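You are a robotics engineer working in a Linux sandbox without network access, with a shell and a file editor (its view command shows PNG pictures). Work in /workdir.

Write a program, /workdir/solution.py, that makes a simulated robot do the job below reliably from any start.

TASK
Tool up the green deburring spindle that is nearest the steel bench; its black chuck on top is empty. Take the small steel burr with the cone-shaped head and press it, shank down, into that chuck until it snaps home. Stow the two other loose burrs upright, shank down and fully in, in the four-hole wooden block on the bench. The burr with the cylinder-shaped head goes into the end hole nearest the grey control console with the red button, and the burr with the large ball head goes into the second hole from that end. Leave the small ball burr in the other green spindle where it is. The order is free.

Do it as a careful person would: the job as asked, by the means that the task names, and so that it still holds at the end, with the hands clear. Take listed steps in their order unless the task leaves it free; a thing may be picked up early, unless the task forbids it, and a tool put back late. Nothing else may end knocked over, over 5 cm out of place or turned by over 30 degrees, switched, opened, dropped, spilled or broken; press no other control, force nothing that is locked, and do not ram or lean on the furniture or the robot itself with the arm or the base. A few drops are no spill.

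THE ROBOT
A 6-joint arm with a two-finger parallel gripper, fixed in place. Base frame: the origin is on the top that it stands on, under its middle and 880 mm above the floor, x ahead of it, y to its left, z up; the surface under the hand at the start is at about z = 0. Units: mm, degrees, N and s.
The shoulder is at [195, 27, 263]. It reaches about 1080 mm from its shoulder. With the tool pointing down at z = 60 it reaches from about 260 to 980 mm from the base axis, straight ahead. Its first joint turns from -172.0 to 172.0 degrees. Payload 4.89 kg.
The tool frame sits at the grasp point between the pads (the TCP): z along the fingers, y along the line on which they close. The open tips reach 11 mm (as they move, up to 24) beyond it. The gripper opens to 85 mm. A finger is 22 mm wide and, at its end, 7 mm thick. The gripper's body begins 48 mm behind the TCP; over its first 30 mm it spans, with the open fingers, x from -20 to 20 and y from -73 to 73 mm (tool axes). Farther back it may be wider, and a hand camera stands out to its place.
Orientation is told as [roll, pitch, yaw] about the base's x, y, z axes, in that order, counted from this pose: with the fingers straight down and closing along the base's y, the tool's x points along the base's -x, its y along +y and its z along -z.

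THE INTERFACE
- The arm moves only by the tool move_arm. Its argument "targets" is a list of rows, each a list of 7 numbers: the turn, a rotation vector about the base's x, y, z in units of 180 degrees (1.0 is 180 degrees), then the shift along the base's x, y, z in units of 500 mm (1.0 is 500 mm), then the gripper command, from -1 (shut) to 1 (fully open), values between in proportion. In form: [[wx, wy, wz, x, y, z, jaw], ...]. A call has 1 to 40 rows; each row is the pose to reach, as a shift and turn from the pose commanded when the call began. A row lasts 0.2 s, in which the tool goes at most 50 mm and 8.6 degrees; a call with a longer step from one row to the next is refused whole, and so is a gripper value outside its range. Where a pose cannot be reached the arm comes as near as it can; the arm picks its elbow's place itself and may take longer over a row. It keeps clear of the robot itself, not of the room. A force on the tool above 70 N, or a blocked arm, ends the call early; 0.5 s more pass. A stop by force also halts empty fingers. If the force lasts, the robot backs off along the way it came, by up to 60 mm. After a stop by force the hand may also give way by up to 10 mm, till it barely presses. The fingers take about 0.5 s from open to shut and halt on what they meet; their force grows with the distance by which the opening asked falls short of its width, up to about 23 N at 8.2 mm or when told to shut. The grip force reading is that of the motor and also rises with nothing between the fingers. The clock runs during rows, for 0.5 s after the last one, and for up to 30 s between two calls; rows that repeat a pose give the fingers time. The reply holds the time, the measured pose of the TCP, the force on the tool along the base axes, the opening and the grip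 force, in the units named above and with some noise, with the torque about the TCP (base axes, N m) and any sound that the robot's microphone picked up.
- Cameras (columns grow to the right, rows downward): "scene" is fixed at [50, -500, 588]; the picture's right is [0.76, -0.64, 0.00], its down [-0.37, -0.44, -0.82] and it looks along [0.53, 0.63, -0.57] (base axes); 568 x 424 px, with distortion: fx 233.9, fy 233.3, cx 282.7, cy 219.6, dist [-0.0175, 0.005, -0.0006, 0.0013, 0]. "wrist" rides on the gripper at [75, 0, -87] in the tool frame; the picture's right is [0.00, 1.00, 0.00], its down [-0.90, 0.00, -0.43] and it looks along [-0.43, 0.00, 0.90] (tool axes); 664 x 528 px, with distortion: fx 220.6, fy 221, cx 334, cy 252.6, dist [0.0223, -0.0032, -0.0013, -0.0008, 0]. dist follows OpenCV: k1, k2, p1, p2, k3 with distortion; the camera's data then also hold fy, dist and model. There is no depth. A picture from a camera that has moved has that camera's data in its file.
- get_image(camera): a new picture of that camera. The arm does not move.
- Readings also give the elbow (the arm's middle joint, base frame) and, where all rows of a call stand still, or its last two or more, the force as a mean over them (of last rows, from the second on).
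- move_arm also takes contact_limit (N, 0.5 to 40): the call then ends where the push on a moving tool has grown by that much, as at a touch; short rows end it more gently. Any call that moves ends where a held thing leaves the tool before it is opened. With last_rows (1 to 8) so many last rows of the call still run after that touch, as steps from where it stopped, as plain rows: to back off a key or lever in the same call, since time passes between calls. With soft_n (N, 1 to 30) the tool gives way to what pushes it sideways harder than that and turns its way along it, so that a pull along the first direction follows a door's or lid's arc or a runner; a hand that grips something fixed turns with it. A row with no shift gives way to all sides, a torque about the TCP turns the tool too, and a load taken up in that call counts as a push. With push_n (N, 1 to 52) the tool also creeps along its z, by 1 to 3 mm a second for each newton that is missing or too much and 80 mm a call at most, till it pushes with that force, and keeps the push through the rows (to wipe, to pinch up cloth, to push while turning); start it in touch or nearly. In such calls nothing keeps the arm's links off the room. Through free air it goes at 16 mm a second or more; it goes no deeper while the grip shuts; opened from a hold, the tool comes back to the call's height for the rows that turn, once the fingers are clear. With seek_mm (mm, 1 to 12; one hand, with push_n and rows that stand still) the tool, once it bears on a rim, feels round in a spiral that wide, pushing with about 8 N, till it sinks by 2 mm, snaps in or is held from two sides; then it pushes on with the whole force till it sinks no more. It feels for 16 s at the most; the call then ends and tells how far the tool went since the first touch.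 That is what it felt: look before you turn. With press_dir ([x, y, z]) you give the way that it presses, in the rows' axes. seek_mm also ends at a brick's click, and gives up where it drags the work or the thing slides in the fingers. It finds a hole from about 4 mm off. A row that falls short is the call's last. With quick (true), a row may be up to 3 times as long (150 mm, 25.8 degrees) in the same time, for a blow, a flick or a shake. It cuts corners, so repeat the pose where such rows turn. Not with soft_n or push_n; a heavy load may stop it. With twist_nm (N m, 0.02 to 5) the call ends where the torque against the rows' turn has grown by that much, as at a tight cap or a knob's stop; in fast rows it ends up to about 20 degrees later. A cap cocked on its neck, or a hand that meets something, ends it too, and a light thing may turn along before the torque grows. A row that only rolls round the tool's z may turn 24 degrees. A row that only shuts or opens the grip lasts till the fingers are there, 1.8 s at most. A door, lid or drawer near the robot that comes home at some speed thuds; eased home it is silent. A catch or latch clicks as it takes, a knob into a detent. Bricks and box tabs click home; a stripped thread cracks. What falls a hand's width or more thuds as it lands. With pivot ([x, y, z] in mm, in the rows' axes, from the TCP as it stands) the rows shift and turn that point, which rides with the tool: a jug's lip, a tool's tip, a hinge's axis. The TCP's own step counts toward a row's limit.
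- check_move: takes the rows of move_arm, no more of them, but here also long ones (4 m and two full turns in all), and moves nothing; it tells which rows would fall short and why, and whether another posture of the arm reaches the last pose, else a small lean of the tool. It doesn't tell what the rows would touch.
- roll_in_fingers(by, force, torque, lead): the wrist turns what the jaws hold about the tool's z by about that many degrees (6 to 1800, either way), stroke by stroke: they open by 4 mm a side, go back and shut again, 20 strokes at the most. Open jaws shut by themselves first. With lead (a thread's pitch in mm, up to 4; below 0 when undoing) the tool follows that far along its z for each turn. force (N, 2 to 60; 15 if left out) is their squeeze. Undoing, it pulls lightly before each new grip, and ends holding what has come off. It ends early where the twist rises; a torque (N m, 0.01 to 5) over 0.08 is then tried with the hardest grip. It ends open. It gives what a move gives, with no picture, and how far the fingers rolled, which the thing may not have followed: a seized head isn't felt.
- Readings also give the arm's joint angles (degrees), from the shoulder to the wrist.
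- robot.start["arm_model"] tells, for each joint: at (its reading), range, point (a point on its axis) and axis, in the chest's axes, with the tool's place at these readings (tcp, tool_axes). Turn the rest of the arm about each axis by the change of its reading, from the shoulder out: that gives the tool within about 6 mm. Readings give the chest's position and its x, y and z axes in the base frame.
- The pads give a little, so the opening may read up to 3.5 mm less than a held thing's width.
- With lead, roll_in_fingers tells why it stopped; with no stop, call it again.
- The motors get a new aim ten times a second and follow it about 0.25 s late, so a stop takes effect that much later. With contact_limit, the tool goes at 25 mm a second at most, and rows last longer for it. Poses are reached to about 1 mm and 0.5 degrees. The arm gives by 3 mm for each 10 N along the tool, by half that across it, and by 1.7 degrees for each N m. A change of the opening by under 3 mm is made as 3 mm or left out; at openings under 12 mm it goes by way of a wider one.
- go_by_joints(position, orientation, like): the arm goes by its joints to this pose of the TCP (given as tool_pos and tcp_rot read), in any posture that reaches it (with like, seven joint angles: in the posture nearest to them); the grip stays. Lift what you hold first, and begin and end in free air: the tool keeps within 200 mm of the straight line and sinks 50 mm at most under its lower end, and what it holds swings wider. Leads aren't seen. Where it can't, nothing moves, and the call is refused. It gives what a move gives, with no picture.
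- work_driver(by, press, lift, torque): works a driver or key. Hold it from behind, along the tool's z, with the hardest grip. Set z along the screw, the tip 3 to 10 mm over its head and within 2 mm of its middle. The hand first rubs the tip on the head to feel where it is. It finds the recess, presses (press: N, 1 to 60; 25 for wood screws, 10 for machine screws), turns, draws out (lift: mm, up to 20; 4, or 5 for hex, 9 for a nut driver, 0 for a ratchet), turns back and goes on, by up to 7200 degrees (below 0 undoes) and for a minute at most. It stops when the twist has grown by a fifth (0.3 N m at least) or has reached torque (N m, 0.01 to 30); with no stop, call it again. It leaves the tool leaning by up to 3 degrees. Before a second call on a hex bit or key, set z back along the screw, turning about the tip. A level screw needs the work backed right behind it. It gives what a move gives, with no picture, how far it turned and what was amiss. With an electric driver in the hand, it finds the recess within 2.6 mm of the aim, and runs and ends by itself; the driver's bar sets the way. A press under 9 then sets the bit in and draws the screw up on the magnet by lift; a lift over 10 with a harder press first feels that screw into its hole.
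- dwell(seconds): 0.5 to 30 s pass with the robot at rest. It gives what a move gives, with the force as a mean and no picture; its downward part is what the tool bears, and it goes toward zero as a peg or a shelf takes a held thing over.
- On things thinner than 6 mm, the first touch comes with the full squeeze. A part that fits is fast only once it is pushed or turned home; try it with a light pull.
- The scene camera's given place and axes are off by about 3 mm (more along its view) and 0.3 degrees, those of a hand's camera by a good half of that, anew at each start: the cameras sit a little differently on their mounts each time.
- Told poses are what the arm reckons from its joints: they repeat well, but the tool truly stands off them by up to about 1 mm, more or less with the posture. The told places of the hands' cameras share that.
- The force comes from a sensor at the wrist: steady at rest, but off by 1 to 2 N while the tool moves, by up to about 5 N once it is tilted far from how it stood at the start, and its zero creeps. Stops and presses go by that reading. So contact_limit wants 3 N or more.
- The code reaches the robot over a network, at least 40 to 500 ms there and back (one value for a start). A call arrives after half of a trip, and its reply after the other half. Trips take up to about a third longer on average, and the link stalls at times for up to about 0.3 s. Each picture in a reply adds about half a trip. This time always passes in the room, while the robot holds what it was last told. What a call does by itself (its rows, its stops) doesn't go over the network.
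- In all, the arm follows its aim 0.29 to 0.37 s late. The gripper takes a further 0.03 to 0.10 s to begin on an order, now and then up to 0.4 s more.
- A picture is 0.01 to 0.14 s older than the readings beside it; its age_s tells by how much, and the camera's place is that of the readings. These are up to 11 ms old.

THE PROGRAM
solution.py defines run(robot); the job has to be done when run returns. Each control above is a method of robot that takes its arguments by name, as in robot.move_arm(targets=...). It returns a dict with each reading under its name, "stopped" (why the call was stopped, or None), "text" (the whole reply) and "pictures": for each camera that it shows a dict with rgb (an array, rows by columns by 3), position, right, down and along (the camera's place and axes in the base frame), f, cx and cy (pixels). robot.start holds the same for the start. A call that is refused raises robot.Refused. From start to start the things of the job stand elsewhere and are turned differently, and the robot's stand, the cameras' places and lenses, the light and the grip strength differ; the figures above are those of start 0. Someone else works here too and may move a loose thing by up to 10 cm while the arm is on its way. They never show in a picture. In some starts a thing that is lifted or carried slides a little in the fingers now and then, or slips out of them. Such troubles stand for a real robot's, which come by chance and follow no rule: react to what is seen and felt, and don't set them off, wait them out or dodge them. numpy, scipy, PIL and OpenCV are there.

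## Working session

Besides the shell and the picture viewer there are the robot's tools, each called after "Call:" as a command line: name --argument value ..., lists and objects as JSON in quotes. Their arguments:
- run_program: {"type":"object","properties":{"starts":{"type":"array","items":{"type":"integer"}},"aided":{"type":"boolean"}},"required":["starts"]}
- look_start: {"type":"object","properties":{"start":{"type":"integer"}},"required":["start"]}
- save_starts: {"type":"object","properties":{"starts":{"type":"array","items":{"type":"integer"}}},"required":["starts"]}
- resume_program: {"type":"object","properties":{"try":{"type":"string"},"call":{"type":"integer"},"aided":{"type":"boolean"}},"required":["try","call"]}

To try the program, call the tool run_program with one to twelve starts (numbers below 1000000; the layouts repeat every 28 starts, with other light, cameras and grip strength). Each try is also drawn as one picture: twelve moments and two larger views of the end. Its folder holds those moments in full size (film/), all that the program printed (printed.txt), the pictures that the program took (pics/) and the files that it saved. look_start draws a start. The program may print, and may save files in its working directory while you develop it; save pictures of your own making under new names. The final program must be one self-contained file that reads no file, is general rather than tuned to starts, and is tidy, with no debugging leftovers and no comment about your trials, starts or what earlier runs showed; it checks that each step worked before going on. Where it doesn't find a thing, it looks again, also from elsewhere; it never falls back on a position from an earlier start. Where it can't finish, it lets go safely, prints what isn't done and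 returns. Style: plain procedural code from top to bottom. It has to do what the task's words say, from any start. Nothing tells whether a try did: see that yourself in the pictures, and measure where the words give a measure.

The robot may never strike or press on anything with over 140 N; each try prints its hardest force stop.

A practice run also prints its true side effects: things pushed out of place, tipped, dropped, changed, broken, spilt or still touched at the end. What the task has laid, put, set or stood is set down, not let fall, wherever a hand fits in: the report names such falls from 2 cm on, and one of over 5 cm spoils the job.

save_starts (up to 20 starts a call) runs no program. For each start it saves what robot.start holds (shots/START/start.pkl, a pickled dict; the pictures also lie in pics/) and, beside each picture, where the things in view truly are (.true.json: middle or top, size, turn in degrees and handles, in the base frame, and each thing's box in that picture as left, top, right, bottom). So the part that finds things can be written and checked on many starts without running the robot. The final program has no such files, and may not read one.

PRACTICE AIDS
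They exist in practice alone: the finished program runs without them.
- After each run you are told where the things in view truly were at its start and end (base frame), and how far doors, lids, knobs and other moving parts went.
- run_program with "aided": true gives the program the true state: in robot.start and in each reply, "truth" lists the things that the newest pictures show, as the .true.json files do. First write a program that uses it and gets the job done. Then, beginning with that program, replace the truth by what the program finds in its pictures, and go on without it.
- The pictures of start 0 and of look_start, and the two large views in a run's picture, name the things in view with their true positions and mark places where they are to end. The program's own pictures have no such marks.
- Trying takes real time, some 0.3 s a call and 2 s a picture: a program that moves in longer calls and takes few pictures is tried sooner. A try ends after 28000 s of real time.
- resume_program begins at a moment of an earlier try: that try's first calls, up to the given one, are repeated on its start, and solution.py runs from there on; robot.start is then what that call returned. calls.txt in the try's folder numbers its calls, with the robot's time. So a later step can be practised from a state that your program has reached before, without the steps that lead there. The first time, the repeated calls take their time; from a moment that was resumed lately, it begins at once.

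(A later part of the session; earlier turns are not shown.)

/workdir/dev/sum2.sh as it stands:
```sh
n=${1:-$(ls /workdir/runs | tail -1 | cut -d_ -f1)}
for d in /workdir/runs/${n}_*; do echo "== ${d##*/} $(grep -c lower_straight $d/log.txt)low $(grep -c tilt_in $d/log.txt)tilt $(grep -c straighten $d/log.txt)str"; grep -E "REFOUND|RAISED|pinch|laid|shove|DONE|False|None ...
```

Call:
run_program --starts '[2,5,7,8,10,12,13,14]' --aided true

```text
start 2: the program ran to its end; ended at 430 s after 213 calls; force stops 0; side effects: none; picture: runs/044_start2/film.png
truly, at the start (base frame, mm): near spindle chuck middle [428.0, -44.0, 273.0], turned to 0.0 degrees (shut 0.0, open 360.0); cylinder burr middle [189.0, -300.0, 4.0], turned -90.0 degrees; fourth burr hole top [270.0, -369.0, 8.0], turned -90.0 degrees; large ball burr middle [114.0, -300.0, 23.0], turned -176.0 degrees; third burr hole top [270.0, -333.0, 8.0], turned -90.0 degrees; near spindle nose middle [428.0, -44.0, 204.0], turned to 0.0 degrees (shut -4.0, open 4.0)
truly, at the end (base frame, mm): cylinder burr middle [270.0, -369.0, 32.0], turned -4.0 degrees; fourth burr hole top [270.0, -369.0, 8.0], turned -90.0 degrees; large ball burr middle [270.0, -334.0, 31.0], turned 8.0 degrees; third burr hole top [270.0, -333.0, 8.0], turned -90.0 degrees; near spindle switch middle [219.0, -465.0, 110.0], turned to 0.0 degrees (shut 0.0, open 80.0); near spindle nose middle [428.0, -45.0, 204.0], turned to 0.0 degrees (shut -4.0, open 4.0); far spindle switch middle [219.0, -540.0, 110.0], turned to 0.0 degrees (shut 0.0, open 80.0); near brush switch middle [219.0, -615.0, 110.0], turned to 0.0 degrees (shut 0.0, open 80.0); far brush switch middle [219.0, -690.0, 110.0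], turned to 0.0 degrees (shut 0.0, open 80.0)
truly, parts that move: near spindle chuck turns from 0 (shut) to 360 (open) degrees: 0 at the start, -0.1 to 0.5 on the way, -0.1 at the end; near spindle nose turns from -4 (shut) to 4 (open) degrees: 0 at the start, -0.5 to 0 on the way, 0 at the end; near spindle switch turns from 0 (shut) to 80 (open) degrees: 0 at the start, 0 to 0 on the way, 0 at the end; far spindle switch turns from 0 (shut) to 80 (open) degrees: 0 at the start, 0 to 0 on the way, 0 at the end; near brush switch turns from 0 (shut) to 80 (open) degrees: 0 at the start, 0 to 0 on the way, 0 at the end; console emergency stop button slides from 0 (shut) to 6 (open) mm: 0 at the start, 0 to 0 on the way, 0 at the end; far brush switch turns from 0 (shut) to 80 (open) degrees: 0 at the start, 0 to 0 on the way, 0 at the end; far spindle chuck turns from 0 (shut) to 360 (open) degrees: 0 at the start, 0 to 0 on the way, 0 at the end
the cone burr slipped out of the fingers

start 5: the program ran to its end; ended at 555 s after 254 calls; force stops 0; side effects: none; picture: runs/044_start5/film.png
truly, at the start (base frame, mm): near spindle chuck middle [428.0, -94.0, 273.0], turned to 0.0 degrees (shut 0.0, open 360.0); cylinder burr middle [189.0, -350.0, 4.0], turned -90.0 degrees; fourth burr hole top [270.0, -419.0, 8.0], turned -90.0 degrees; large ball burr middle [110.0, -440.0, 23.0], turned 44.0 degrees; third burr hole top [270.0, -383.0, 8.0], turned -90.0 degrees; near spindle switch middle [219.0, -515.0, 110.0], turned to 0.0 degrees (shut 0.0, open 80.0); far spindle switch middle [219.0, -590.0, 110.0], turned to 0.0 degrees (shut 0.0, open 80.0); near spindle nose middle [428.0, -94.0, 204.0], turned to 0.0 degrees (shut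 -4.0, open 4.0); cone burr middle [270.0, -311.0, 33.0], turned -90.0 degrees; near brush switch middle [219.0, -665.0, 110.0], turned to 0.0 degrees (shut 0.0, open 80.0)
truly, at the end (base frame, mm): near spindle chuck middle [428.0, -94.0, 273.0], turned to -0.6 degrees (shut 0.0, open 360.0); cylinder burr middle [270.0, -419.0, 32.0], turned 123.0 degrees; fourth burr hole top [270.0, -419.0, 8.0], turned -90.0 degrees; large ball burr middle [269.0, -383.0, 31.0], turned 156.0 degrees; third burr hole top [270.0, -383.0, 8.0], turned -90.0 degrees; near spindle switch middle [219.0, -515.0, 110.0], turned to 0.0 degrees (shut 0.0, open 80.0); near spindle nose middle [428.0, -94.0, 204.0], turned to -0.0 degrees (shut -4.0, open 4.0); cone burr middle [428.0, -94.0, 289.0], turned -145.0 degrees; far spindle switch middle [219.0, -590.0, 110.0], turned to 0.0 degrees (shut 0.0, open 80.0); near brush switch middle [219.0, -665.0, 110.0], turned to 0.0 degrees (shut 0.0, open 80.0)
truly, parts that move: near spindle chuck turns from 0 (shut) to 360 (open) degrees: 0 at the start, -0.7 to 0 on the way, -0.6 at the end; near spindle switch turns from 0 (shut) to 80 (open) degrees: 0 at the start, 0 to 0 on the way, 0 at the end; far spindle switch turns from 0 (shut) to 80 (open) degrees: 0 at the start, 0 to 0 on the way, 0 at the end; near spindle nose turns from -4 (shut) to 4 (open) degrees: 0 at the start, -0.2 to 0.4 on the way, -0 at the end; near brush switch turns from 0 (shut) to 80 (open) degrees: 0 at the start, 0 to 0 on the way, 0 at the end; console emergency stop button slides from 0 (shut) to 6 (open) mm: 0 at the start, 0 to 0 on the way, 0 at the end; far brush switch turns from 0 (shut) to 80 (open) degrees: 0 at the start, 0 to 0 on the way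, 0 at the end; index button slides from 0 (shut) to 4 (open) mm: -0 at the start, -0 to -0 on the way, -0 at the end
the cylinder burr slipped out of the fingers

start 7: the program ran to its end; ended at 503 s after 212 calls; force stops 0; side effects: none; picture: runs/044_start7/film.png
truly, at the start (base frame, mm): near spindle chuck middle [95.0, 378.0, 273.0], turned to 0.0 degrees (shut 0.0, open 360.0); cylinder burr middle [350.0, 139.0, 4.0], turned 0.0 degrees; fourth burr hole top [419.0, 220.0, 8.0], turned 0.0 degrees; large ball burr middle [439.0, -139.0, 23.0], turned 58.0 degrees; third burr hole top [383.0, 220.0, 8.0], turned 0.0 degrees; console emergency stop button middle [800.0, 250.0, 250.0], slid to 0.0 (shut 0.0, open 6.0); near spindle switch middle [515.0, 169.0, 110.0], turned to 0.0 degrees (shut 0.0, open 80.0); far spindle switch middle [590.0, 169.0, 110.0], turned to 0.0 degrees (shut 0.0, open 80.0); near brush switch middle [665.0, 169.0, 110.0], turned to 0.0 degrees (shut 0.0, open 80.0)
truly, at the end (base frame, mm): near spindle chuck middle [94.0, 378.0, 273.0], turned to 0.1 degrees (shut 0.0, open 360.0); cylinder burr middle [418.0, 220.0, 32.0], turned 122.0 degrees; fourth burr hole top [419.0, 220.0, 8.0], turned 0.0 degrees; large ball burr middle [383.0, 219.0, 31.0], turned 138.0 degrees; third burr hole top [383.0, 220.0, 8.0], turned 0.0 degrees; near spindle switch middle [515.0, 169.0, 110.0], turned to 0.0 degrees (shut 0.0, open 80.0); near spindle nose middle [94.0, 378.0, 204.0], turned to -0.0 degrees (shut -4.0, open 4.0); far spindle switch middle [590.0, 169.0, 110.0], turned to 0.0 degrees (shut 0.0, open 80.0); near brush switch middle [665.0, 169.0, 110.0], turned to 0.0 degrees (shut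 0.0, open 80.0); far brush switch middle [740.0, 169.0, 110.0], turned to 0.0 degrees (shut 0.0, open 80.0)
truly, parts that move: near spindle chuck turns from 0 (shut) to 360 (open) degrees: 0 at the start, 0 to 0.2 on the way, 0.1 at the end; console emergency stop button slides from 0 (shut) to 6 (open) mm: 0 at the start, 0 to 0 on the way, 0 at the end; near spindle switch turns from 0 (shut) to 80 (open) degrees: 0 at the start, 0 to 0 on the way, 0 at the end; far spindle switch turns from 0 (shut) to 80 (open) degrees: 0 at the start, 0 to 0 on the way, 0 at the end; near brush switch turns from 0 (shut) to 80 (open) degrees: 0 at the start, 0 to 0 on the way, 0 at the end; near spindle nose turns from -4 (shut) to 4 (open) degrees: 0 at the start, -0.2 to 0.2 on the way, -0 at the end; far brush switch turns from 0 (shut) to 80 (open) degrees: 0 at the start, 0 to 0 on the way, 0 at the end; reset button slides from 0 (shut) to 4 (open) mm: -0 at the start, -0 to -0 on the way, -0 at the end

start 8: the program ran to its end; ended at 812 s after 353 calls; force stops 0; side effects: none; picture: runs/044_start8/film.png
truly, at the start (base frame, mm): near spindle chuck middle [334.0, 271.0, 273.0], turned to 0.0 degrees (shut 0.0, open 360.0); cylinder burr middle [346.0, -78.0, 4.0], turned -45.0 degrees; fourth burr hole top [452.0, -70.0, 8.0], turned -45.0 degrees; large ball burr middle [200.0, -283.0, 23.0], turned 139.0 degrees; third burr hole top [426.0, -44.0, 8.0], turned -45.0 degrees; near spindle switch middle [484.0, -174.0, 110.0], turned to 0.0 degrees (shut 0.0, open 80.0); far spindle switch middle [537.0, -227.0, 110.0], turned to 0.0 degrees (shut 0.0, open 80.0); console emergency stop button middle [743.0, -318.0, 250.0],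 slid to 0.0 (shut 0.0, open 6.0); near brush switch middle [590.0, -280.0, 110.0], turned to 0.0 degrees (shut 0.0, open 80.0)
truly, at the end (base frame, mm): near spindle chuck middle [334.0, 271.0, 273.0], turned to 0.1 degrees (shut 0.0, open 360.0); cylinder burr middle [452.0, -71.0, 32.0], turned -47.0 degrees; fourth burr hole top [452.0, -70.0, 8.0], turned -45.0 degrees; large ball burr middle [426.0, -45.0, 31.0], turned -36.0 degrees; third burr hole top [426.0, -44.0, 8.0], turned -45.0 degrees; near spindle switch middle [484.0, -174.0, 110.0], turned to 0.0 degrees (shut 0.0, open 80.0); near spindle nose middle [334.0, 271.0, 204.0], turned to 0.0 degrees (shut -4.0, open 4.0); far spindle switch middle [537.0, -227.0, 110.0], turned to 0.0 degrees (shut 0.0, open 80.0); near brush switch middle [590.0, -280.0, 110.0], turned to 0.0 degrees (shut 0.0, open 80.0); far brush switch middle [643.0, -333.0, 110.0], turned to 0.0 degrees (shut 0.0, open 80.0)
truly, parts that move: near spindle chuck turns from 0 (shut) to 360 (open) degrees: 0 at the start, 0 to 0.1 on the way, 0.1 at the end; near spindle switch turns from 0 (shut) to 80 (open) degrees: 0 at the start, 0 to 0 on the way, 0 at the end; far spindle switch turns from 0 (shut) to 80 (open) degrees: 0 at the start, 0 to 0 on the way, 0 at the end; console emergency stop button slides from 0 (shut) to 6 (open) mm: 0 at the start, 0 to 0 on the way, 0 at the end; near brush switch turns from 0 (shut) to 80 (open) degrees: 0 at the start, 0 to 0 on the way, 0 at the end; near spindle nose turns from -4 (shut) to 4 (open) degrees: 0 at the start, -0.2 to 0.1 on the way, 0 at the end; far brush switch turns from 0 (shut) to 80 (open) degrees: 0 at the start, 0 to 0 on the way, 0 at the end; reset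 button slides from 0 (shut) to 4 (open) mm: -0 at the start, -0 to -0 on the way, -0 at the end
the cylinder burr slipped out of the fingers
the cylinder burr slipped out of the fingers
the cylinder burr slipped out of the fingers
the cylinder burr slipped out of the fingers
the cylinder burr slipped out of the fingers

start 10: the program ran to its end; ended at 715 s after 300 calls; force stops 0; side effects: none; picture: runs/044_start10/film.png
truly, at the start (base frame, mm): near spindle chuck middle [95.0, 378.0, 273.0], turned to 0.0 degrees (shut 0.0, open 360.0); cylinder burr middle [350.0, 139.0, 4.0], turned 0.0 degrees; fourth burr hole top [419.0, 220.0, 8.0], turned 0.0 degrees; large ball burr middle [335.0, -3.0, 23.0], turned -71.0 degrees; third burr hole top [383.0, 220.0, 8.0], turned 0.0 degrees; small ball burr middle [85.0, 730.0, 284.0], turned 0.0 degrees; near spindle nose middle [95.0, 378.0, 204.0], turned to 0.0 degrees (shut -4.0, open 4.0); far spindle chuck middle [85.0, 730.0, 267.0], turned to 0.0 degrees (shut 0.0, open 360.0); far spindle nose middle [85.0, 730.0, 201.0], turned to 0.0 degrees (shut -4.0, open 4.0)
truly, at the end (base frame, mm): near spindle chuck middle [94.0, 378.0, 273.0], turned to -4.6 degrees (shut 0.0, open 360.0); cylinder burr middle [420.0, 220.0, 32.0], turned 105.0 degrees; fourth burr hole top [419.0, 220.0, 8.0], turned 0.0 degrees; large ball burr middle [383.0, 220.0, 31.0], turned -79.0 degrees; third burr hole top [383.0, 220.0, 8.0], turned 0.0 degrees; near spindle switch middle [515.0, 169.0, 110.0], turned to 0.0 degrees (shut 0.0, open 80.0); near spindle nose middle [94.0, 378.0, 204.0], turned to -0.0 degrees (shut -4.0, open 4.0); cone burr middle [94.0, 378.0, 289.0], turned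 -58.0 degrees; far spindle switch middle [590.0, 169.0, 110.0], turned to 0.0 degrees (shut 0.0, open 80.0); near brush switch middle [665.0, 169.0, 110.0], turned to 0.0 degrees (shut 0.0, open 80.0); far brush switch middle [740.0, 169.0, 110.0], turned to 0.0 degrees (shut 0.0, open 80.0)
truly, parts that move: near spindle chuck turns from 0 (shut) to 360 (open) degrees: 0 at the start, -4.6 to 0.2 on the way, -4.6 at the end; near spindle nose turns from -4 (shut) to 4 (open) degrees: 0 at the start, -0.2 to 0.5 on the way, -0 at the end; far spindle chuck turns from 0 (shut) to 360 (open) degrees: 0 at the start, 0 to 0 on the way, 0 at the end; far spindle nose turns from -4 (shut) to 4 (open) degrees: 0 at the start, 0 to 0 on the way, 0 at the end; near spindle switch turns from 0 (shut) to 80 (open) degrees: 0 at the start, 0 to 0 on the way, 0 at the end; far spindle switch turns from 0 (shut) to 80 (open) degrees: 0 at the start, 0 to 0 on the way, 0 at the end; near brush switch turns from 0 (shut) to 80 (open) degrees: 0 at the start, 0 to 0 on the way, 0 at the end; console emergency stop button slides from 0 (shut) to 6 (open) mm: 0 at the start, 0 to 0 on the way, 0 at the end

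start 12: the program ran to its end; ended at 411 s after 228 calls; force stops 0; side effects: none; picture: runs/044_start12/film.png
truly, at the start (base frame, mm): near spindle chuck middle [428.0, -94.0, 273.0], turned to 0.0 degrees (shut 0.0, open 360.0); cylinder burr middle [189.0, -350.0, 4.0], turned -90.0 degrees; fourth burr hole top [270.0, -419.0, 8.0], turned -90.0 degrees; large ball burr middle [282.0, -196.0, 23.0], turned 83.0 degrees; third burr hole top [270.0, -383.0, 8.0], turned -90.0 degrees; near spindle nose middle [428.0, -94.0, 204.0], turned to 0.0 degrees (shut -4.0, open 4.0); cone burr middle [270.0, -311.0, 33.0], turned -90.0 degrees; near spindle switch middle [219.0, -515.0, 110.0], turned to 0.0 degrees (shut 0.0, open 80.0)
truly, at the end (base frame, mm): cylinder burr middle [270.0, -419.0, 32.0], turned 55.0 degrees; fourth burr hole top [270.0, -419.0, 8.0], turned -90.0 degrees; large ball burr middle [270.0, -384.0, 31.0], turned -101.0 degrees; third burr hole top [270.0, -383.0, 8.0], turned -90.0 degrees; near spindle switch middle [219.0, -515.0, 110.0], turned to 0.0 degrees (shut 0.0, open 80.0); near spindle nose middle [428.0, -94.0, 204.0], turned to -0.0 degrees (shut -4.0, open 4.0); far spindle switch middle [219.0, -590.0, 110.0], turned to 0.0 degrees (shut 0.0, open 80.0); near brush switch middle [219.0, -665.0, 110.0], turned to 0.0 degrees (shut 0.0, open 80.0); far brush switch middle [219.0, -740.0, 110.0], turned to 0.0 degrees (shut 0.0, open 80.0)
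truly, parts that move: near spindle chuck turns from 0 (shut) to 360 (open) degrees: 0 at the start, -0.2 to 1.1 on the way, 1.1 at the end; near spindle nose turns from -4 (shut) to 4 (open) degrees: 0 at the start, -0.2 to 0.6 on the way, -0 at the end; near spindle switch turns from 0 (shut) to 80 (open) degrees: 0 at the start, 0 to 0 on the way, 0 at the end; far spindle switch turns from 0 (shut) to 80 (open) degrees: 0 at the start, 0 to 0 on the way, 0 at the end; near brush switch turns from 0 (shut) to 80 (open) degrees: 0 at the start, 0 to 0 on the way, 0 at the end; console emergency stop button slides from 0 (shut) to 6 (open) mm: 0 at the start, 0 to 0 on the way, 0 at the end; far brush switch turns from 0 (shut) to 80 (open) degrees: 0 at the start, 0 to 0 on the way, 0 at the end; far spindle nose turns from -4 (shut) to 4 (open) degrees: 0 at the start, 0 to 0 on the way, 0 at the end

start 13: the program ran to its end; ended at 440 s after 224 calls; force stops 0; side effects: none; picture: runs/044_start13/film.png
truly, at the start (base frame, mm): near spindle chuck middle [428.0, -44.0, 273.0], turned to 0.0 degrees (shut 0.0, open 360.0); cylinder burr middle [189.0, -300.0, 4.0], turned -90.0 degrees; fourth burr hole top [270.0, -369.0, 8.0], turned -90.0 degrees; large ball burr middle [172.0, -371.0, 23.0], turned -172.0 degrees; third burr hole top [270.0, -333.0, 8.0], turned -90.0 degrees; console emergency stop button middle [300.0, -750.0, 250.0], slid to 0.0 (shut 0.0, open 6.0); near spindle switch middle [219.0, -465.0, 110.0], turned to 0.0 degrees (shut 0.0, open 80.0); far spindle switch middle [219.0, -540.0, 110.0], turned to 0.0 degrees (shut 0.0, open 80.0); near brush switch middle [219.0, -615.0, 110.0], turned to 0.0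 degrees (shut 0.0, open 80.0); far brush switch middle [219.0, -690.0, 110.0], turned to 0.0 degrees (shut 0.0, open 80.0)
truly, at the end (base frame, mm): cylinder burr middle [270.0, -369.0, 32.0], turned -144.0 degrees; fourth burr hole top [270.0, -369.0, 8.0], turned -90.0 degrees; large ball burr middle [270.0, -333.0, 31.0], turned -52.0 degrees; third burr hole top [270.0, -333.0, 8.0], turned -90.0 degrees; near spindle switch middle [219.0, -465.0, 110.0], turned to 0.0 degrees (shut 0.0, open 80.0); far spindle switch middle [219.0, -540.0, 110.0], turned to 0.0 degrees (shut 0.0, open 80.0); near brush switch middle [219.0, -615.0, 110.0], turned to 0.0 degrees (shut 0.0, open 80.0); far brush switch middle [219.0, -690.0, 110.0], turned to 0.0 degrees (shut 0.0, open 80.0)
truly, parts that move: near spindle chuck turns from 0 (shut) to 360 (open) degrees: 0 at the start, 0 to 4.9 on the way, 3.3 at the end; console emergency stop button slides from 0 (shut) to 6 (open) mm: 0 at the start, 0 to 0 on the way, 0 at the end; near spindle switch turns from 0 (shut) to 80 (open) degrees: 0 at the start, 0 to 0 on the way, 0 at the end; far spindle switch turns from 0 (shut) to 80 (open) degrees: 0 at the start, 0 to 0 on the way, 0 at the end; near brush switch turns from 0 (shut) to 80 (open) degrees: 0 at the start, 0 to 0 on the way, 0 at the end; far brush switch turns from 0 (shut) to 80 (open) degrees: 0 at the start, 0 to 0 on the way, 0 at the end; near spindle nose turns from -4 (shut) to 4 (open) degrees: 0 at the start, 0 to 0.3 on the way, 0 at the end; far spindle nose turns from -4 (shut) to 4 (open) degrees: 0 at the start, 0 to 0 on the way, 0 at the end

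start 14: the program ran to its end; ended at 798 s after 397 calls; force stops 0; side effects: none; picture: runs/044_start14/film.png
truly, at the start (base frame, mm): near spindle chuck middle [428.0, -95.0, 273.0], turned to 0.0 degrees (shut 0.0, open 360.0); cylinder burr middle [189.0, -350.0, 4.0], turned -90.0 degrees; fourth burr hole top [270.0, -419.0, 8.0], turned -90.0 degrees; large ball burr middle [142.0, -283.0, 23.0], turned 164.0 degrees; third burr hole top [270.0, -383.0, 8.0], turned -90.0 degrees; near spindle switch middle [219.0, -515.0, 110.0], turned to 0.0 degrees (shut 0.0, open 80.0); far spindle switch middle [219.0, -590.0, 110.0], turned to 0.0 degrees (shut 0.0, open 80.0); near brush switch middle [219.0, -665.0, 110.0], turned to 0.0 degrees (shut 0.0, open 80.0); console emergency stop button middle [300.0, -800.0, 250.0], slid to 0.0 (shut 0.0, open 6.0); far brush switch middle [219.0, -740.0, 110.0], turned to 0.0 degrees (shut 0.0, open 80.0)
truly, at the end (base frame, mm): near spindle chuck middle [428.0, -95.0, 273.0], turned to 0.0 degrees (shut 0.0, open 360.0); cylinder burr middle [269.0, -419.0, 32.0], turned -155.0 degrees; fourth burr hole top [270.0, -419.0, 8.0], turned -90.0 degrees; large ball burr middle [269.0, -383.0, 31.0], turned 148.0 degrees; third burr hole top [270.0, -383.0, 8.0], turned -90.0 degrees; near spindle switch middle [219.0, -515.0, 110.0], turned to 0.0 degrees (shut 0.0, open 80.0); near spindle nose middle [428.0, -95.0, 204.0], turned to 0.0 degrees (shut -4.0, open 4.0); cone burr middle [428.0, -95.0, 289.0], turned -46.0 degrees; far spindle switch middle [219.0, -590.0, 110.0], turned to 0.0 degrees (shut 0.0, open 80.0); near brush switch middle [219.0, -665.0, 110.0], turned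 to 0.0 degrees (shut 0.0, open 80.0)
truly, parts that move: near spindle chuck turns from 0 (shut) to 360 (open) degrees: 0 at the start, -1.4 to 0.2 on the way, 0 at the end; near spindle switch turns from 0 (shut) to 80 (open) degrees: 0 at the start, 0 to 0 on the way, 0 at the end; far spindle switch turns from 0 (shut) to 80 (open) degrees: 0 at the start, 0 to 0 on the way, 0 at the end; near brush switch turns from 0 (shut) to 80 (open) degrees: 0 at the start, 0 to 0 on the way, 0 at the end; console emergency stop button slides from 0 (shut) to 6 (open) mm: 0 at the start, 0 to 0 on the way, 0 at the end; far brush switch turns from 0 (shut) to 80 (open) degrees: 0 at the start, 0 to 0 on the way, 0 at the end; near spindle nose turns from -4 (shut) to 4 (open) degrees: 0 at the start, -0.3 to 0.5 on the way, 0 at the end; index button slides from 0 (shut) to 4 (open) mm: -0 at the start, -0 to -0 on the way, -0 at the end
the ball burr slipped out of the fingers
the cone burr slipped out of the fingers
no room to set the cone burr in as it is held
the cone burr slipped out of the fingers
```

```bash
cd /workdir && sh dev/sum2.sh
```

```text
== 044_start10 5low 2tilt 1str
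298 DONE {'cone', 'cylinder', 'ball'};
== 044_start12 4low 2tilt 1str
226 DONE {'cylinder', 'ball', 'cone'};
== 044_start13 4low 2tilt 1str
222 DONE {'cylinder', 'ball', 'cone'};
== 044_start14 4low 3tilt 3str
44 hover  ball SLIP;44 insert  ball SLIP;56 REFOUND ball 0.83, [20 -18 33], -178 true [29 -18 20], 36;79 REFOUND cone 0.77, [-13 55 55], 173 true [-9 54 46], 25;151 insert RAISED no room to set the cone burr in as it is held;153 straighten  cone SLIP;153 insert  cone SLIP;153 put_aside  cone SLIP;165 REFOUND cone 0.91, [56 101 5], 121 true [60 93 5], 86;395 DONE {'ball', 'cone', 'cylinder'};
== 044_start2 3low 1tilt 1str
83 REFOUND cone 0.77, [-1 52 42], -119 true [-1 52 33], 6;211 DONE {'cone', 'cylinder', 'ball'};
== 044_start5 3low 2tilt 2str
160 straighten  cylinder SLIP;160 insert  cylinder SLIP;173 REFOUND cylinder 0.92, [-70 23 5], -178 true [-53 24 4], 87;252 DONE {'cone', 'ball', 'cylinder'};
== 044_start7 3low 1tilt 1str
210 DONE {'cylinder', 'cone', 'ball'};
== 044_start8 3low 1tilt 6str
176 REFOUND cylinder 0.9, [-101 15 3], 179 true [-85 16 4], 87;191 straighten  cylinder SLIP;191 insert  cylinder SLIP;203 REFOUND cylinder 0.87, [-93 11 4], -179 true [-78 12 4], 87;226 gauge False tip [4.5 -0.1 59.8] ax [-18. 0] tilt 0.3 w 9.6 err [3.6 -4. 9.7] 10;233 straighten  cylinder SLIP;233 insert  cylinder SLIP;246 REFOUND cylinder 0.86, [98 -2 4], 20 true [83 -8 4], 87;262 straighten  cylinder SLIP;262 insert  cylinder SLIP;275 REFOUND cylinder 0.88, [-96 32 5], -178 true [-80 33 4], 87;290 straighten  cylinder SLIP;290 insert  cylinder SLIP;302 REFOUND cylinder 0.89, [-87 11 5], -175 true [-72 13 4], 87;351 DONE {'ball', 'cylinder', 'cone'};
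```

```bash
cd /workdir && grep -v -E "sight" runs/044_start8/log.txt | awk -F'[][ ]' '$2>=148 && $2<=325' | cut -c1-330 | sed 's/array//g; s/  */ /g'; grep -v -E "sight" runs/044_start5/log.txt | awk -F'[][ ]' '$2>=148 && $2<=162' | cut -c1-330 | sed 's/array//g; s/  */ /g'
```

```text
[148 314s] inspect cone -0.4
[148 314s] move cylinder (([-135. , 15. , 0. , 24. , -0.5]), ([ 0., -54., 28.]))
[162 342s] grasp cylinder True 9.9 21.8 0.0
[163] !! stopped in row 7: the held thing left the tool; the commanded pose is now the measured one [] [-0.8, -0.9, -0.2] [333.4, -91.0, 46.3] 0.0
[163 344s] GLIDE [(([333., -92., 27.]), ([-135., -15.])), (([333., -92., 47.]), ([-135., -15.])), (([333., -91., 46.]), ([-135., -15.]))] ['tcp_rot: [0.0, -14.9, -134.8]', 'joint angles: [-33.1, 16.3, 0.0, 153.1, 166.3, 104.6, 102.1]', 'elbow: [163.9, -59.1, 670.9]', "joints allow a turn about
[176 386s] REFOUND cylinder (0.9, ([-101., 15., 3.]), 179) true (([-85., 16., 4.]), 87)
[176 386s] move cylinder (([ 44. , -15. , 0. , 24. , 0.2]), ([ 0., -54., 28.]))
[189 408s] grasp cylinder True 9.9 22.3 0.9
[191] !! stopped in row 11: the held thing left the tool; the commanded pose is now the measured one [] [-1.1, -1.3, 0.2] [372.4, -69.6, 62.7] 0.0
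[191 413s] GLIDE [(([331., -93., 47.]), ([44., 15.])), (([382., -64., 65.]), ([45., 57.])), (([372., -70., 63.]), ([45., 49.]))] ['tcp_rot: [-0.3, 49.4, 45.0]', 'joint angles: [-9.6, 27.5, 0.0, 130.7, 124.4, 128.4, -42.6]', 'elbow: [254.9, -26.0, 640.1]', "joints allow a turn about the tool's z o
[191 413s] straighten RAISED the cylinder burr slipped out of the fingers
[191 413s] insert RAISED the cylinder burr slipped out of the fingers
[203 447s] REFOUND cylinder (0.87, ([-93., 11., 4.]), -179) true (([-78., 12., 4.]), 87)
[203 447s] move cylinder (([ 45.8, -15. , 0. , 24. , 0.2]), ([ 0., -54., 28.]))
[216 470s] grasp cylinder True 9.9 21.8 -0.1
[220 484s] straighten [-0.31 0. -0.95] [-33. 0. 11.] 9.6
[226 495s] gauge False tip [ 4.5 -0.1 59.8] ax [-18. 0.] tilt 0.3 w 9.6 err [ 3.6 -4. 9.7] 10
[226 495s] hover None yaw -88
[232 506s] gauge True tip [-14.5 -1.4 69.5] ax [18. 2.] tilt 37.0 w 9.6 err [ 7.9 -8.3 2.1] 10
[232 506s] hover None yaw -88
[233] !! stopped in row 21: the held thing left the tool; the commanded pose is now the measured one [] [-0.8, -1.3, 0.3] [467.0, 9.5, 127.9] 0.0
[233 518s] GLIDE [(([442., -60., 100.]), ([-43., -18.])), (([475., 30., 137.]), ([-135., -18.])), (([462., 16., 80.]), ([-135., -18.])), (([467., 10., 128.]), ([-112., -15.]))] ['tcp_rot: [-1.1, -14.5, -112.2]', 'joint angles: [-9.5, 10.7, 0.0, 131.7, 138.0, 103.8, 103.4]', 'elbow: 
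[233 518s] straighten RAISED the cylinder burr slipped out of the fingers
[233 518s] insert RAISED the cylinder burr slipped out of the fingers
[246 559s] REFOUND cylinder (0.86, ([98., -2., 4.]), 20) true (([83., -8., 4.]), 87)
[246 559s] move cylinder (([65.1, 0. , 0. , 24. , 3.8]), ([ 0., -54., 28.]))
[259 583s] grasp cylinder True 9.9 20.7 0.4
[262] !! stopped in row 27: the held thing left the tool; the commanded pose is now the measured one [] [-0.4, -2.0, 0.4] [356.5, -38.8, 91.1] 0.0
[262 600s] GLIDE [(([485., 36., 45.]), ([66., 0.])), (([387., -8., 103.]), ([-135., -45.])), (([357., -38., 100.]), ([-135., -45.])), (([357., -38., 60.]), ([-135., -45.])), (([356., -39., 91.]), ([-135., -45.]))] ['tcp_rot: [0.0, -45.2, -134.7]', 'joint angles: [-7.1, 
[262 600s] straighten RAISED the cylinder burr slipped out of the fingers
[262 600s] insert RAISED the cylinder burr slipped out of the fingers
[275 643s] REFOUND cylinder (0.88, ([-96., 32., 5.]), -178) true (([-80., 33., 4.]), 87)
[275 643s] move cylinder (([ 47.7, -15. , 0. , 24. , 0.2]), ([ 0., -54., 28.]))
[288 666s] grasp cylinder True 9.9 21.1 0.1
[290] !! stopped in row 9: the held thing left the tool; the commanded pose is now the measured one [] [-1.1, -1.7, 0.1] [365.1, -68.1, 58.4] 0.0
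[290 670s] GLIDE [(([323., -78., 47.]), ([48., 15.])), (([381., -65., 64.]), ([45., 56.])), (([365., -68., 58.]), ([46., 44.]))] ['tcp_rot: [0.7, 44.3, 46.4]', 'joint angles: [-11.2, 25.4, 0.0, 134.4, 131.6, 125.7, -48.1]', 'elbow: [239.9, -29.2, 647.1]', "joints allow a turn about the tool's z o
[290 670s] straighten RAISED the cylinder burr slipped out of the fingers
[290 670s] insert RAISED the cylinder burr slipped out of the fingers
[302 704s] REFOUND cylinder (0.89, ([-87., 11., 5.]), -175) true (([-72., 13., 4.]), 87)
[302 704s] move cylinder (([50.2, 0. , 0. , 24. , 2.9]), ([ 0., -54., 28.]))
[315 726s] grasp cylinder True 9.9 21.0 4.9
[320 751s] straighten [-0.31 -0. -0.95] [33. 0. 11.] 9.6
[158 341s] grasp cylinder True 9.9 21.1 -0.3
[160] !! stopped in row 15: the held thing left the tool; the commanded pose is now the measured one [] [-2.0, -2.0, -2.2] [222.0, -329.5, 62.4] 0.0
[160 347s] GLIDE [(([ 172., -350., 45.]), ([180., 0.])), (([ 223., -329., 62.]), ([180., -44.])), (([ 222., -330., 62.]), ([180., -44.]))] ['tcp_rot: [-0.1, -43.5, 179.8]', 'joint angles: [-61.9, 27.9, 0.0, 128.6, 132.2, 127.2, 126.7]', 'elbow: [160.0, -172.1, 638.8]', "joints allow a turn a
[160 347s] straighten RAISED the cylinder burr slipped out of the fingers
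[160 347s] insert RAISED the cylinder burr slipped out of the fingers
```

```bash
cd /workdir; wc -l src/*.py; cat src/a_head.py src/b_pic.py src/c_fit.py
```

```text
  134 src/a_head.py
  102 src/b_pic.py
  140 src/c_fit.py
  225 src/d_room.py
  134 src/e_move.py
  245 src/f_find.py
  269 src/g_burr.py
  274 src/h_pick.py
  188 src/i_place.py
  209 src/j_main.py
 1920 total
"""Press the cone burr into the near spindle and stow the two other burrs in the block.

Lengths are in mm, angles in degrees and forces in N. Places are in the robot's base frame
unless they are called "tool" or "cell" places. A burr is told by its tip (the end of its
shank) and its axis (from the tip to the head).
"""
from contextlib import suppress
from heapq import heappop, heappush
from itertools import product
from types import SimpleNamespace as Record

import cv2
import numpy as np
from scipy.optimize import least_squares
from scipy.spatial.transform import Rotation

UP = np.array([0.0, 0.0, 1.0])
FINGERS_DOWN = np.diag([-1.0, 1.0, -1.0])
CAMERA_IN_TOOL = np.array([75.0, 0.0, -87.7])
# The robot's plate and the room under it as boxes, and the place of the mast on the plate.
PLATE = (-122, -220, 75), (150, 125, 100)
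PEDESTAL = (-82, -180, -10), (110, 85, 75)
MAST = (-90, -170)

# The shank and the head of each burr as rows of (distance from the tip, radius).
BALL_ARC = np.radians(np.arange(30, 181, 15))
SHAPES = {
    "cone": (np.array([[0, 3], [32, 3.0]]),
             np.array([[32, 3.6], [34, 5.6], [40, 4.2], [46, 2.1], [50, 0.1]])),
    "cylinder": (np.array([[0, 3], [32, 3.0]]), np.array([[32, 4.2], [33, 5], [48, 5.0]])),
    "ball": (np.array([[0, 3], [34, 3.0]]),
             np.c_[39 - 5.9 * np.cos(BALL_ARC), 0.05 + 5.8 * np.sin(BALL_ARC)]),
}
LENGTH = {"cone": 50.0, "cylinder": 48.0, "ball": 45.0}
GRIP_AT = {"cone": 34.0, "cylinder": 40.0, "ball": 39.0}
HEAD_RADIUS = {"cone": 5.5, "cylinder": 5.0, "ball": 5.7}

# The block, whose middle on the bench is the origin of the cell frame.
# The cell's y runs along the block, away from the console; holes count from the console.
BLOCK_TOP = 28.0
BLOCK_SIDE = 20.0
BENCH_EDGE = 100.0
HOLE_DEPTH = 20.0
HOLE_RADIUS = 3.5
HOLE_Y = (-54.0, -18.0, 18.0, 54.0)
GOAL_HOLE = {"cylinder": 0, "ball": 1}
CHUCK_TOP = 281.6
CHUCK_DEPTH = 17.2
BORE_RADIUS = 3.0
OPEN = 24.0
TILT = 14.0
BEST_SLANT = 18.0
# Leans of the hand and shifts along the pads with which a lying burr may be gripped.
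LOW_GRIPS = (0, 0), (0, -5), (0, 5), (-15, 0), (15, 0), (-30, 0), (30, 0), (-45, 0), (45, 0)
# Shifts (across and along it), sways and swivels of a held burr that pictures are searched for.
SMALL_SLIPS = ((0, 0),), (0, -5, 5, -10, 10), (0, -5, 5, -10, 10)
LARGE_SLIPS = (((0, 0), (0, -3), (0, 3), (0, -7), (0, 7), (0, -11), (5, 0), (-5, 0), (9, -3), (-9, -3)),
               (0, -9, 9, -18, 18), (0, -8, 8, -16, 16, -25, 25, -35, 35))
# How far a burr may be from a guess at it: three shifts and two swivels.
LYING, STANDING, ANYHOW = (4, 2, 0.3, 4, 0.3), (2, 2, 0.3, 0.2, 0.2), (4, 2.5, 2.5, 6, 6)
# Open cell places through which the hand is led.
WAYPOINTS = ((-40, 30, 110), (-100, -20, 110), (30, 60, 130), (-30, 30, 340), (60, 110, 370))
# Cell places of the camera, with its yaw, from which the bench is searched for a burr.
STATIONS = ((-130, 10, 300, 180), (-210, -150, 260, 0), (-110, 0, 300, -90), (-40, 30, 300, 90),
            (-20, 20, 250, -30), (-260, -20, 230, 180), (-150, -30, 200, 0), (-220, -320, 250, 0),
            (40, 110, 220, -90), (-20, 120, 350, 120), (-280, -120, 300, -140))


class Stuck(Exception):
    """A step that cannot be carried out."""


class Lost(Stuck):
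    """The burr is not in the fingers, or not where it was thought to be."""


# ---------------------------------------------------------------- geometry

def unit(v):
    return np.asarray(v, float) / (np.linalg.norm(v, axis=-1, keepdims=True) + 1e-12)


def norm(v):
    return float(np.linalg.norm(v))


def turn(degrees):
    return Rotation.from_rotvec(degrees, degrees=True).as_matrix()


def turn_between(a, b):
    across = np.cross(a, b)
    return turn(unit(across) * np.degrees(np.arctan2(norm(across), a @ b)))


def angle_between(a, b):
    return float(np.degrees(np.arccos(np.clip(unit(a) @ unit(b), -1, 1))))


def heading(degrees):
    return np.array([np.cos(np.radians(degrees)), np.sin(np.radians(degrees)), 0.0])


def bearing(v):
    return float(np.degrees(np.arctan2(v[1], v[0])))


def wrap(degrees):
    return (degrees + 180) % 360 - 180


def attitude(yaw, lean=0.0):
    """Tool axes for a yaw; a positive lean lowers the camera's side of the hand."""
    return turn([0, 0, yaw]) @ turn([0, -lean, 0]) @ FINGERS_DOWN


def box_corners(low, high):
    return np.array([[x, y, z] for x in (low[0], high[0]) for y in (low[1], high[1])
                     for z in (low[2], high[2])], float)


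def box_distance(points, low, high):
    """How far points lie outside boxes (below zero: inside)."""
    x, y, z = (np.maximum(np.asarray(low)[..., i] - points[..., i],
                          points[..., i] - np.asarray(high)[..., i]) for i in range(3))
    inside = np.minimum(np.maximum(np.maximum(x, y), z), 0)
    return np.sqrt(np.maximum(x, 0) ** 2 + np.maximum(y, 0) ** 2 + np.maximum(z, 0) ** 2) + inside


def segment_distance(points, a, b):
    share = np.clip((points - a) @ (b - a) / ((b - a) @ (b - a)), 0, 1)
    return np.linalg.norm(points - a - share[..., None] * (b - a), axis=-1)


# ---------------------------------------------------------------- pictures

def finger_reach(width):
    """How far the fingertips lie beyond the TCP at this opening."""
    return 23.8 - 13.0 * ((width - 12) / 73.0) ** 2


def make_view(picture, pos=None, rot=None, width=None):
    """A picture with its camera; for the wrist camera also the hand's pose and opening."""
    rgb = np.asarray(picture["rgb"])
    view = Record(rgb=rgb, grey=cv2.GaussianBlur(rgb.astype(np.float32).mean(2), (0, 0), 0.5),
                  origin=np.array(picture["position"], float),
                  axes=np.array([picture["right"], picture["down"], picture["along"]], float),
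                  focal=np.array([picture["f"], picture.get("fy", picture["f"])], float),
                  centre=np.array([picture["cx"], picture["cy"]], float),
                  dist=np.array(picture.get("dist", np.zeros(5)), float),
                  pos=pos, rot=rot, free=np.ones(rgb.shape[:2], np.uint8))
    view.told = view.origin, view.axes
    view.width = width
    if pos is not None:
        mask_hand(view)
    return view


def mount_camera(view, offset):
    """Correct a wrist view by the camera's offset on its mount: a shift and a turn."""
    origin, axes = view.told
    view.origin, view.axes = origin + offset[:3] @ axes, turn(offset[3:]) @ axes


def mask_hand(view):
    """Mark where the picture is not hidden by the hand itself."""
    half, reach = view.width / 2, finger_reach(view.width)
    view.free[:] = 1
    view.free[380:] = 0
    for side in (-1, 1):
        pad = box_corners((-11, side * half, reach - 38), (11, side * (half + 7), reach))
        back = box_corners((-11, side * (half + 6), reach - 45), (11, side * (half + 15), reach - 3))
        link = np.vstack([box_corners((-19, side * (half + 1), reach - 60),
                                      (19, side * (half + 30), reach - 42)),
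                          box_corners((-19, side * 10, -62), (19, side * 72, -55))])
        for part in (pad, back, link):
            hull = cv2.convexHull(project(view, view.pos + part @ view.rot.T).astype(np.float32))
            cv2.fillConvexPoly(view.free, np.round(hull * 8).astype(np.int32), 0, shift=3)
    view.free = cv2.erode(view.free, np.ones((3, 3), np.uint8))


def project(view, points):
    local = (np.asarray(points, float) - view.origin) @ view.axes.T
    depth = np.maximum(local[..., 2], 1e-3)
    x, y = np.clip(local[..., 0] / depth, -2.2, 2.2), np.clip(local[..., 1] / depth, -2.2, 2.2)
    k1, k2, p1, p2, k3 = view.dist
    r = x * x + y * y
    gain = 1 + r * (k1 + r * (k2 + r * k3))
    bent = np.stack([x * gain + 2 * p1 * x * y + p2 * (r + 2 * x * x),
                     y * gain + 2 * p2 * x * y + p1 * (r + 2 * y * y)], -1)
    return bent * view.focal + view.centre


def rays(view, pixels):
    matrix = np.array([[view.focal[0], 0, view.centre[0]], [0, view.focal[1], view.centre[1]],
                       [0, 0, 1]])
    flat = cv2.undistortPoints(np.array(pixels, float).reshape(-1, 1, 2), matrix, view.dist)[:, 0]
    return unit(np.c_[flat, np.ones(len(flat))] @ view.axes)


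def on_level(view, pixels, z):
    """Where the rays through these pixels meet the level z."""
    way = rays(view, pixels)
    return view.origin + way * ((z - view.origin[2]) / np.minimum(way[:, 2], -1e-3))[:, None]


def pixels_per_mm(view, point):
    return view.focal[0] / max((point - view.origin) @ view.axes[2], 1.0)


def sample(image, pixels, how=cv2.INTER_LINEAR):
    spots = np.asarray(pixels, np.float32)
    rows = spots.reshape(-1, spots.shape[-2], 2)
    return cv2.remap(image, rows, None, how).reshape(spots.shape[:-1] + image.shape[2:])


def in_sight(view, pixels):
    return sample(view.free, pixels, cv2.INTER_NEAREST) > 0


def disc(size):
    return cv2.getStructuringElement(cv2.MORPH_ELLIPSE, (size, size))


def blobs(mask, least):
    """The pixels (column, row) of each patch of a mask, the largest patch first."""
    count, labels, stats, _ = cv2.connectedComponentsWithStats(mask.astype(np.uint8))
    found = []
    for index in sorted(range(1, count), key=lambda i: -stats[i, 4]):
        left, top, wide, high, area = stats[index]
        if area >= least:
            patch = labels[top:top + high, left:left + wide] == index
            found.append(np.argwhere(patch)[:, ::-1] + [left, top])
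    return found


# ---------------------------------------------------------------- fitting a burr's outline

def burr_outline(view, kind, tip, axis, floor=None):
    """Points on the burr's outline in a view, with their outward normals in the picture.

    Points below the level floor (inside a hole) and points behind the hand are left out.
    """
    side = unit(np.cross(axis, view.origin - tip))
    around = np.linspace(0, 2 * np.pi, 24, endpoint=False)[:, None]
    ring = np.cos(around) * side + np.sin(around) * np.cross(side, axis)
    loops = []
    for part in SHAPES[kind]:
        solid = (tip + part[:, 0, None, None] * axis + part[:, 1, None, None] * ring).reshape(-1, 3)
        flat = project(view, solid)
        order = cv2.convexHull(flat.astype(np.float32), returnPoints=False)[:, 0]
        order = np.r_[order, order[0]]
        edge = np.diff(flat[order], axis=0)
        loops.append((solid[order], flat[order], unit(edge[:, ::-1] * [1, -1]),
                      np.r_[0, np.cumsum(np.linalg.norm(edge, axis=1))]))
    points, normals = [], []
    for (solid, _, outward, run), (_, other, other_outward, _) in zip(loops, loops[::-1]):
        marks = np.linspace(0, run[-1], int(np.clip(run[-1] / 1.2, 12, 90)), endpoint=False)
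        spots = np.stack([np.interp(marks, run, solid[:, i]) for i in range(3)], 1)
        flat = project(view, spots)
        keep = (flat @ other_outward.T - (other[:-1] * other_outward).sum(1)).max(1) > 0.8
        keep &= in_sight(view, flat)
        if floor is not None:
            keep &= spots[:, 2] > floor
        points.append(spots[keep])
        normals.append(outward[np.clip(np.searchsorted(run, marks, "right") - 1,
                                       0, len(outward) - 1)][keep])
    return np.vstack(points), np.vstack(normals)


def edge_strength(view, pixels, normals):
    """The relative rise of brightness across these pixels, along the normals."""
    inner = sample(view.grey, pixels - 0.8 * normals)
    outer = sample(view.grey, pixels + 0.8 * normals)
    return (outer - inner) / (outer + inner + 30), outer - inner


def find_edges(view, pixels, normals, reach):
    """For each pixel, how far along its normal the best dark-to-light edge lies, and its worth."""
    steps = np.arange(-reach - 0.5, reach + 0.6, 0.25)
    strength, rise = edge_strength(view, pixels[:, None] + steps[:, None] * normals[:, None],
                                   normals[:, None])
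    peak = np.zeros_like(rise, bool)
    peak[:, 2:-2] = (rise[:, 2:-2] >= rise[:, 1:-3]) & (rise[:, 2:-2] > rise[:, 3:-1])
    merit = np.where(peak, np.tanh(strength / 0.15), 0) * np.exp(-0.5 * (steps / reach) ** 2)
    best = np.clip(merit.argmax(1), 2, len(steps) - 3)
    rows = np.arange(len(pixels))
    before, here, after = (rise[rows, best + i] for i in (-2, 0, 2))
    fine = np.clip(0.25 * (after - before) / np.maximum(2 * here - before - after, 1e-3), -0.2, 0.2)
    worth = np.clip((strength[rows, best] - 0.02) / 0.06, 0, 1) * (merit.max(1) > 0)
    return steps[best] + fine, worth


def pixel_slopes(view, points, pose_of, numbers):
    """How these points of a burr move in a view with each of the numbers that give its pose."""
    tip, axis = pose_of(numbers)
    along = ((points - tip) @ axis)[:, None]
    nudged = [points + (new_tip - tip) + along * (new_axis - axis)
              for new_tip, new_axis in map(pose_of, numbers + 0.05 * np.eye(len(numbers)))]
    return (project(view, nudged) - project(view, points)) / 0.05


def scout(views, kind, pose_of, spread):
    """Search by ever narrower chance trials for the pose whose outline lies best on edges."""
    chance, numbers, scatter = np.random.default_rng(0), np.zeros(len(spread)), np.diag(spread) ** 2
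    for _ in range(4):
        trials, merit = chance.multivariate_normal(0 * numbers, scatter, 700), np.zeros(700)
        for view in views:
            points, normals = (part[::2] for part in burr_outline(view, kind, *pose_of(numbers)))
            if len(points) > 6:
                moves = np.tensordot(trials, pixel_slopes(view, points, pose_of, numbers), 1)
                strength, _ = edge_strength(view, project(view, points) + moves, normals)
                merit += np.tanh(strength / 0.15).mean(1)
        best = trials[np.argsort(-merit)[:20]]
        numbers, scatter = numbers + best[0], np.cov(best.T) + 0.02 * scatter
    return pose_of(numbers)


def fit_burr(views, kind, pose_of, spread, floor=None, reaches=(3, 2, 1.5, 1, 1)):
    """Fit a burr to the edges in the views.

    pose_of maps numbers, which are expected to be zero within spread, to a tip and an axis.
    Gives the burr with its support: the share of its outline that lies on an edge.
    """
    spread = np.r_[spread, 0.25]
    numbers = np.zeros(len(spread))
    supports, size = np.zeros(len(views)), 0
    for stage, reach in enumerate((*reaches, 1.0)):
        pose, slopes, gaps, worths = pose_of(numbers[:-1]), [], [], []
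        for index, view in enumerate(views):
            points, normals = burr_outline(view, kind, *pose, floor)
            if len(points) < 12:
                continue
            pixels = project(view, points)
            gap, worth = find_edges(view, pixels + numbers[-1] * normals, normals, reach)
            if stage == len(reaches):
                supports[index], size = np.mean(worth * np.exp(-0.5 * (gap / 0.55) ** 2)), len(gap)
                continue
            moves = (pixel_slopes(view, points, pose_of, numbers[:-1]) * normals).sum(2)
            slopes.append(np.c_[moves.T, np.ones(len(points))])
            gaps.append(gap)
            worths.append(worth)
        if not gaps:
            break
        slope, gap, worth = np.vstack(slopes), np.concatenate(gaps), np.concatenate(worths)
        change = np.zeros(len(spread))
        for scale in (reach, reach / 2, reach / 3):
            weight = 2 * worth / (1 + ((gap - slope @ change) / scale) ** 2) ** 2
            change = np.linalg.solve((slope.T * weight) @ slope + np.diag(spread ** -2),
                                     (slope.T * weight) @ gap - numbers / spread ** 2)
        numbers += change
    tip, axis = pose_of(numbers[:-1])
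    return Record(kind=kind, tip=tip, axis=axis, floor=floor, numbers=numbers[:-1], size=size,
                  support=float(np.sort(supports)[-3:].mean()) if views else 0.0, supports=supports)


def free_pose(kind, tip, axis, frame):
    """A pose_of for fit_burr: shifts of the head along a frame's axes, then two swivels."""
    head = tip + GRIP_AT[kind] * axis
    first = unit(frame[:, 1] - (frame[:, 1] @ axis) * axis)
    second = np.cross(first, axis)

    def pose_of(numbers):
        way = unit(axis + np.tan(np.radians(numbers[3])) * first
                   + np.tan(np.radians(numbers[4])) * second)
        return head + frame @ numbers[:3] - GRIP_AT[kind] * way, way
    return pose_of


def fit_widely(views, burr, spread):
    """Fit a burr whose pose is known only roughly."""
    frame = turn([0, 0, bearing(burr.axis)])
    pose = scout(views, burr.kind, free_pose(burr.kind, burr.tip, burr.axis, frame), spread)
    return fit_burr(views, burr.kind, free_pose(burr.kind, *pose, frame), spread, reaches=(1.5, 1, 1))
```

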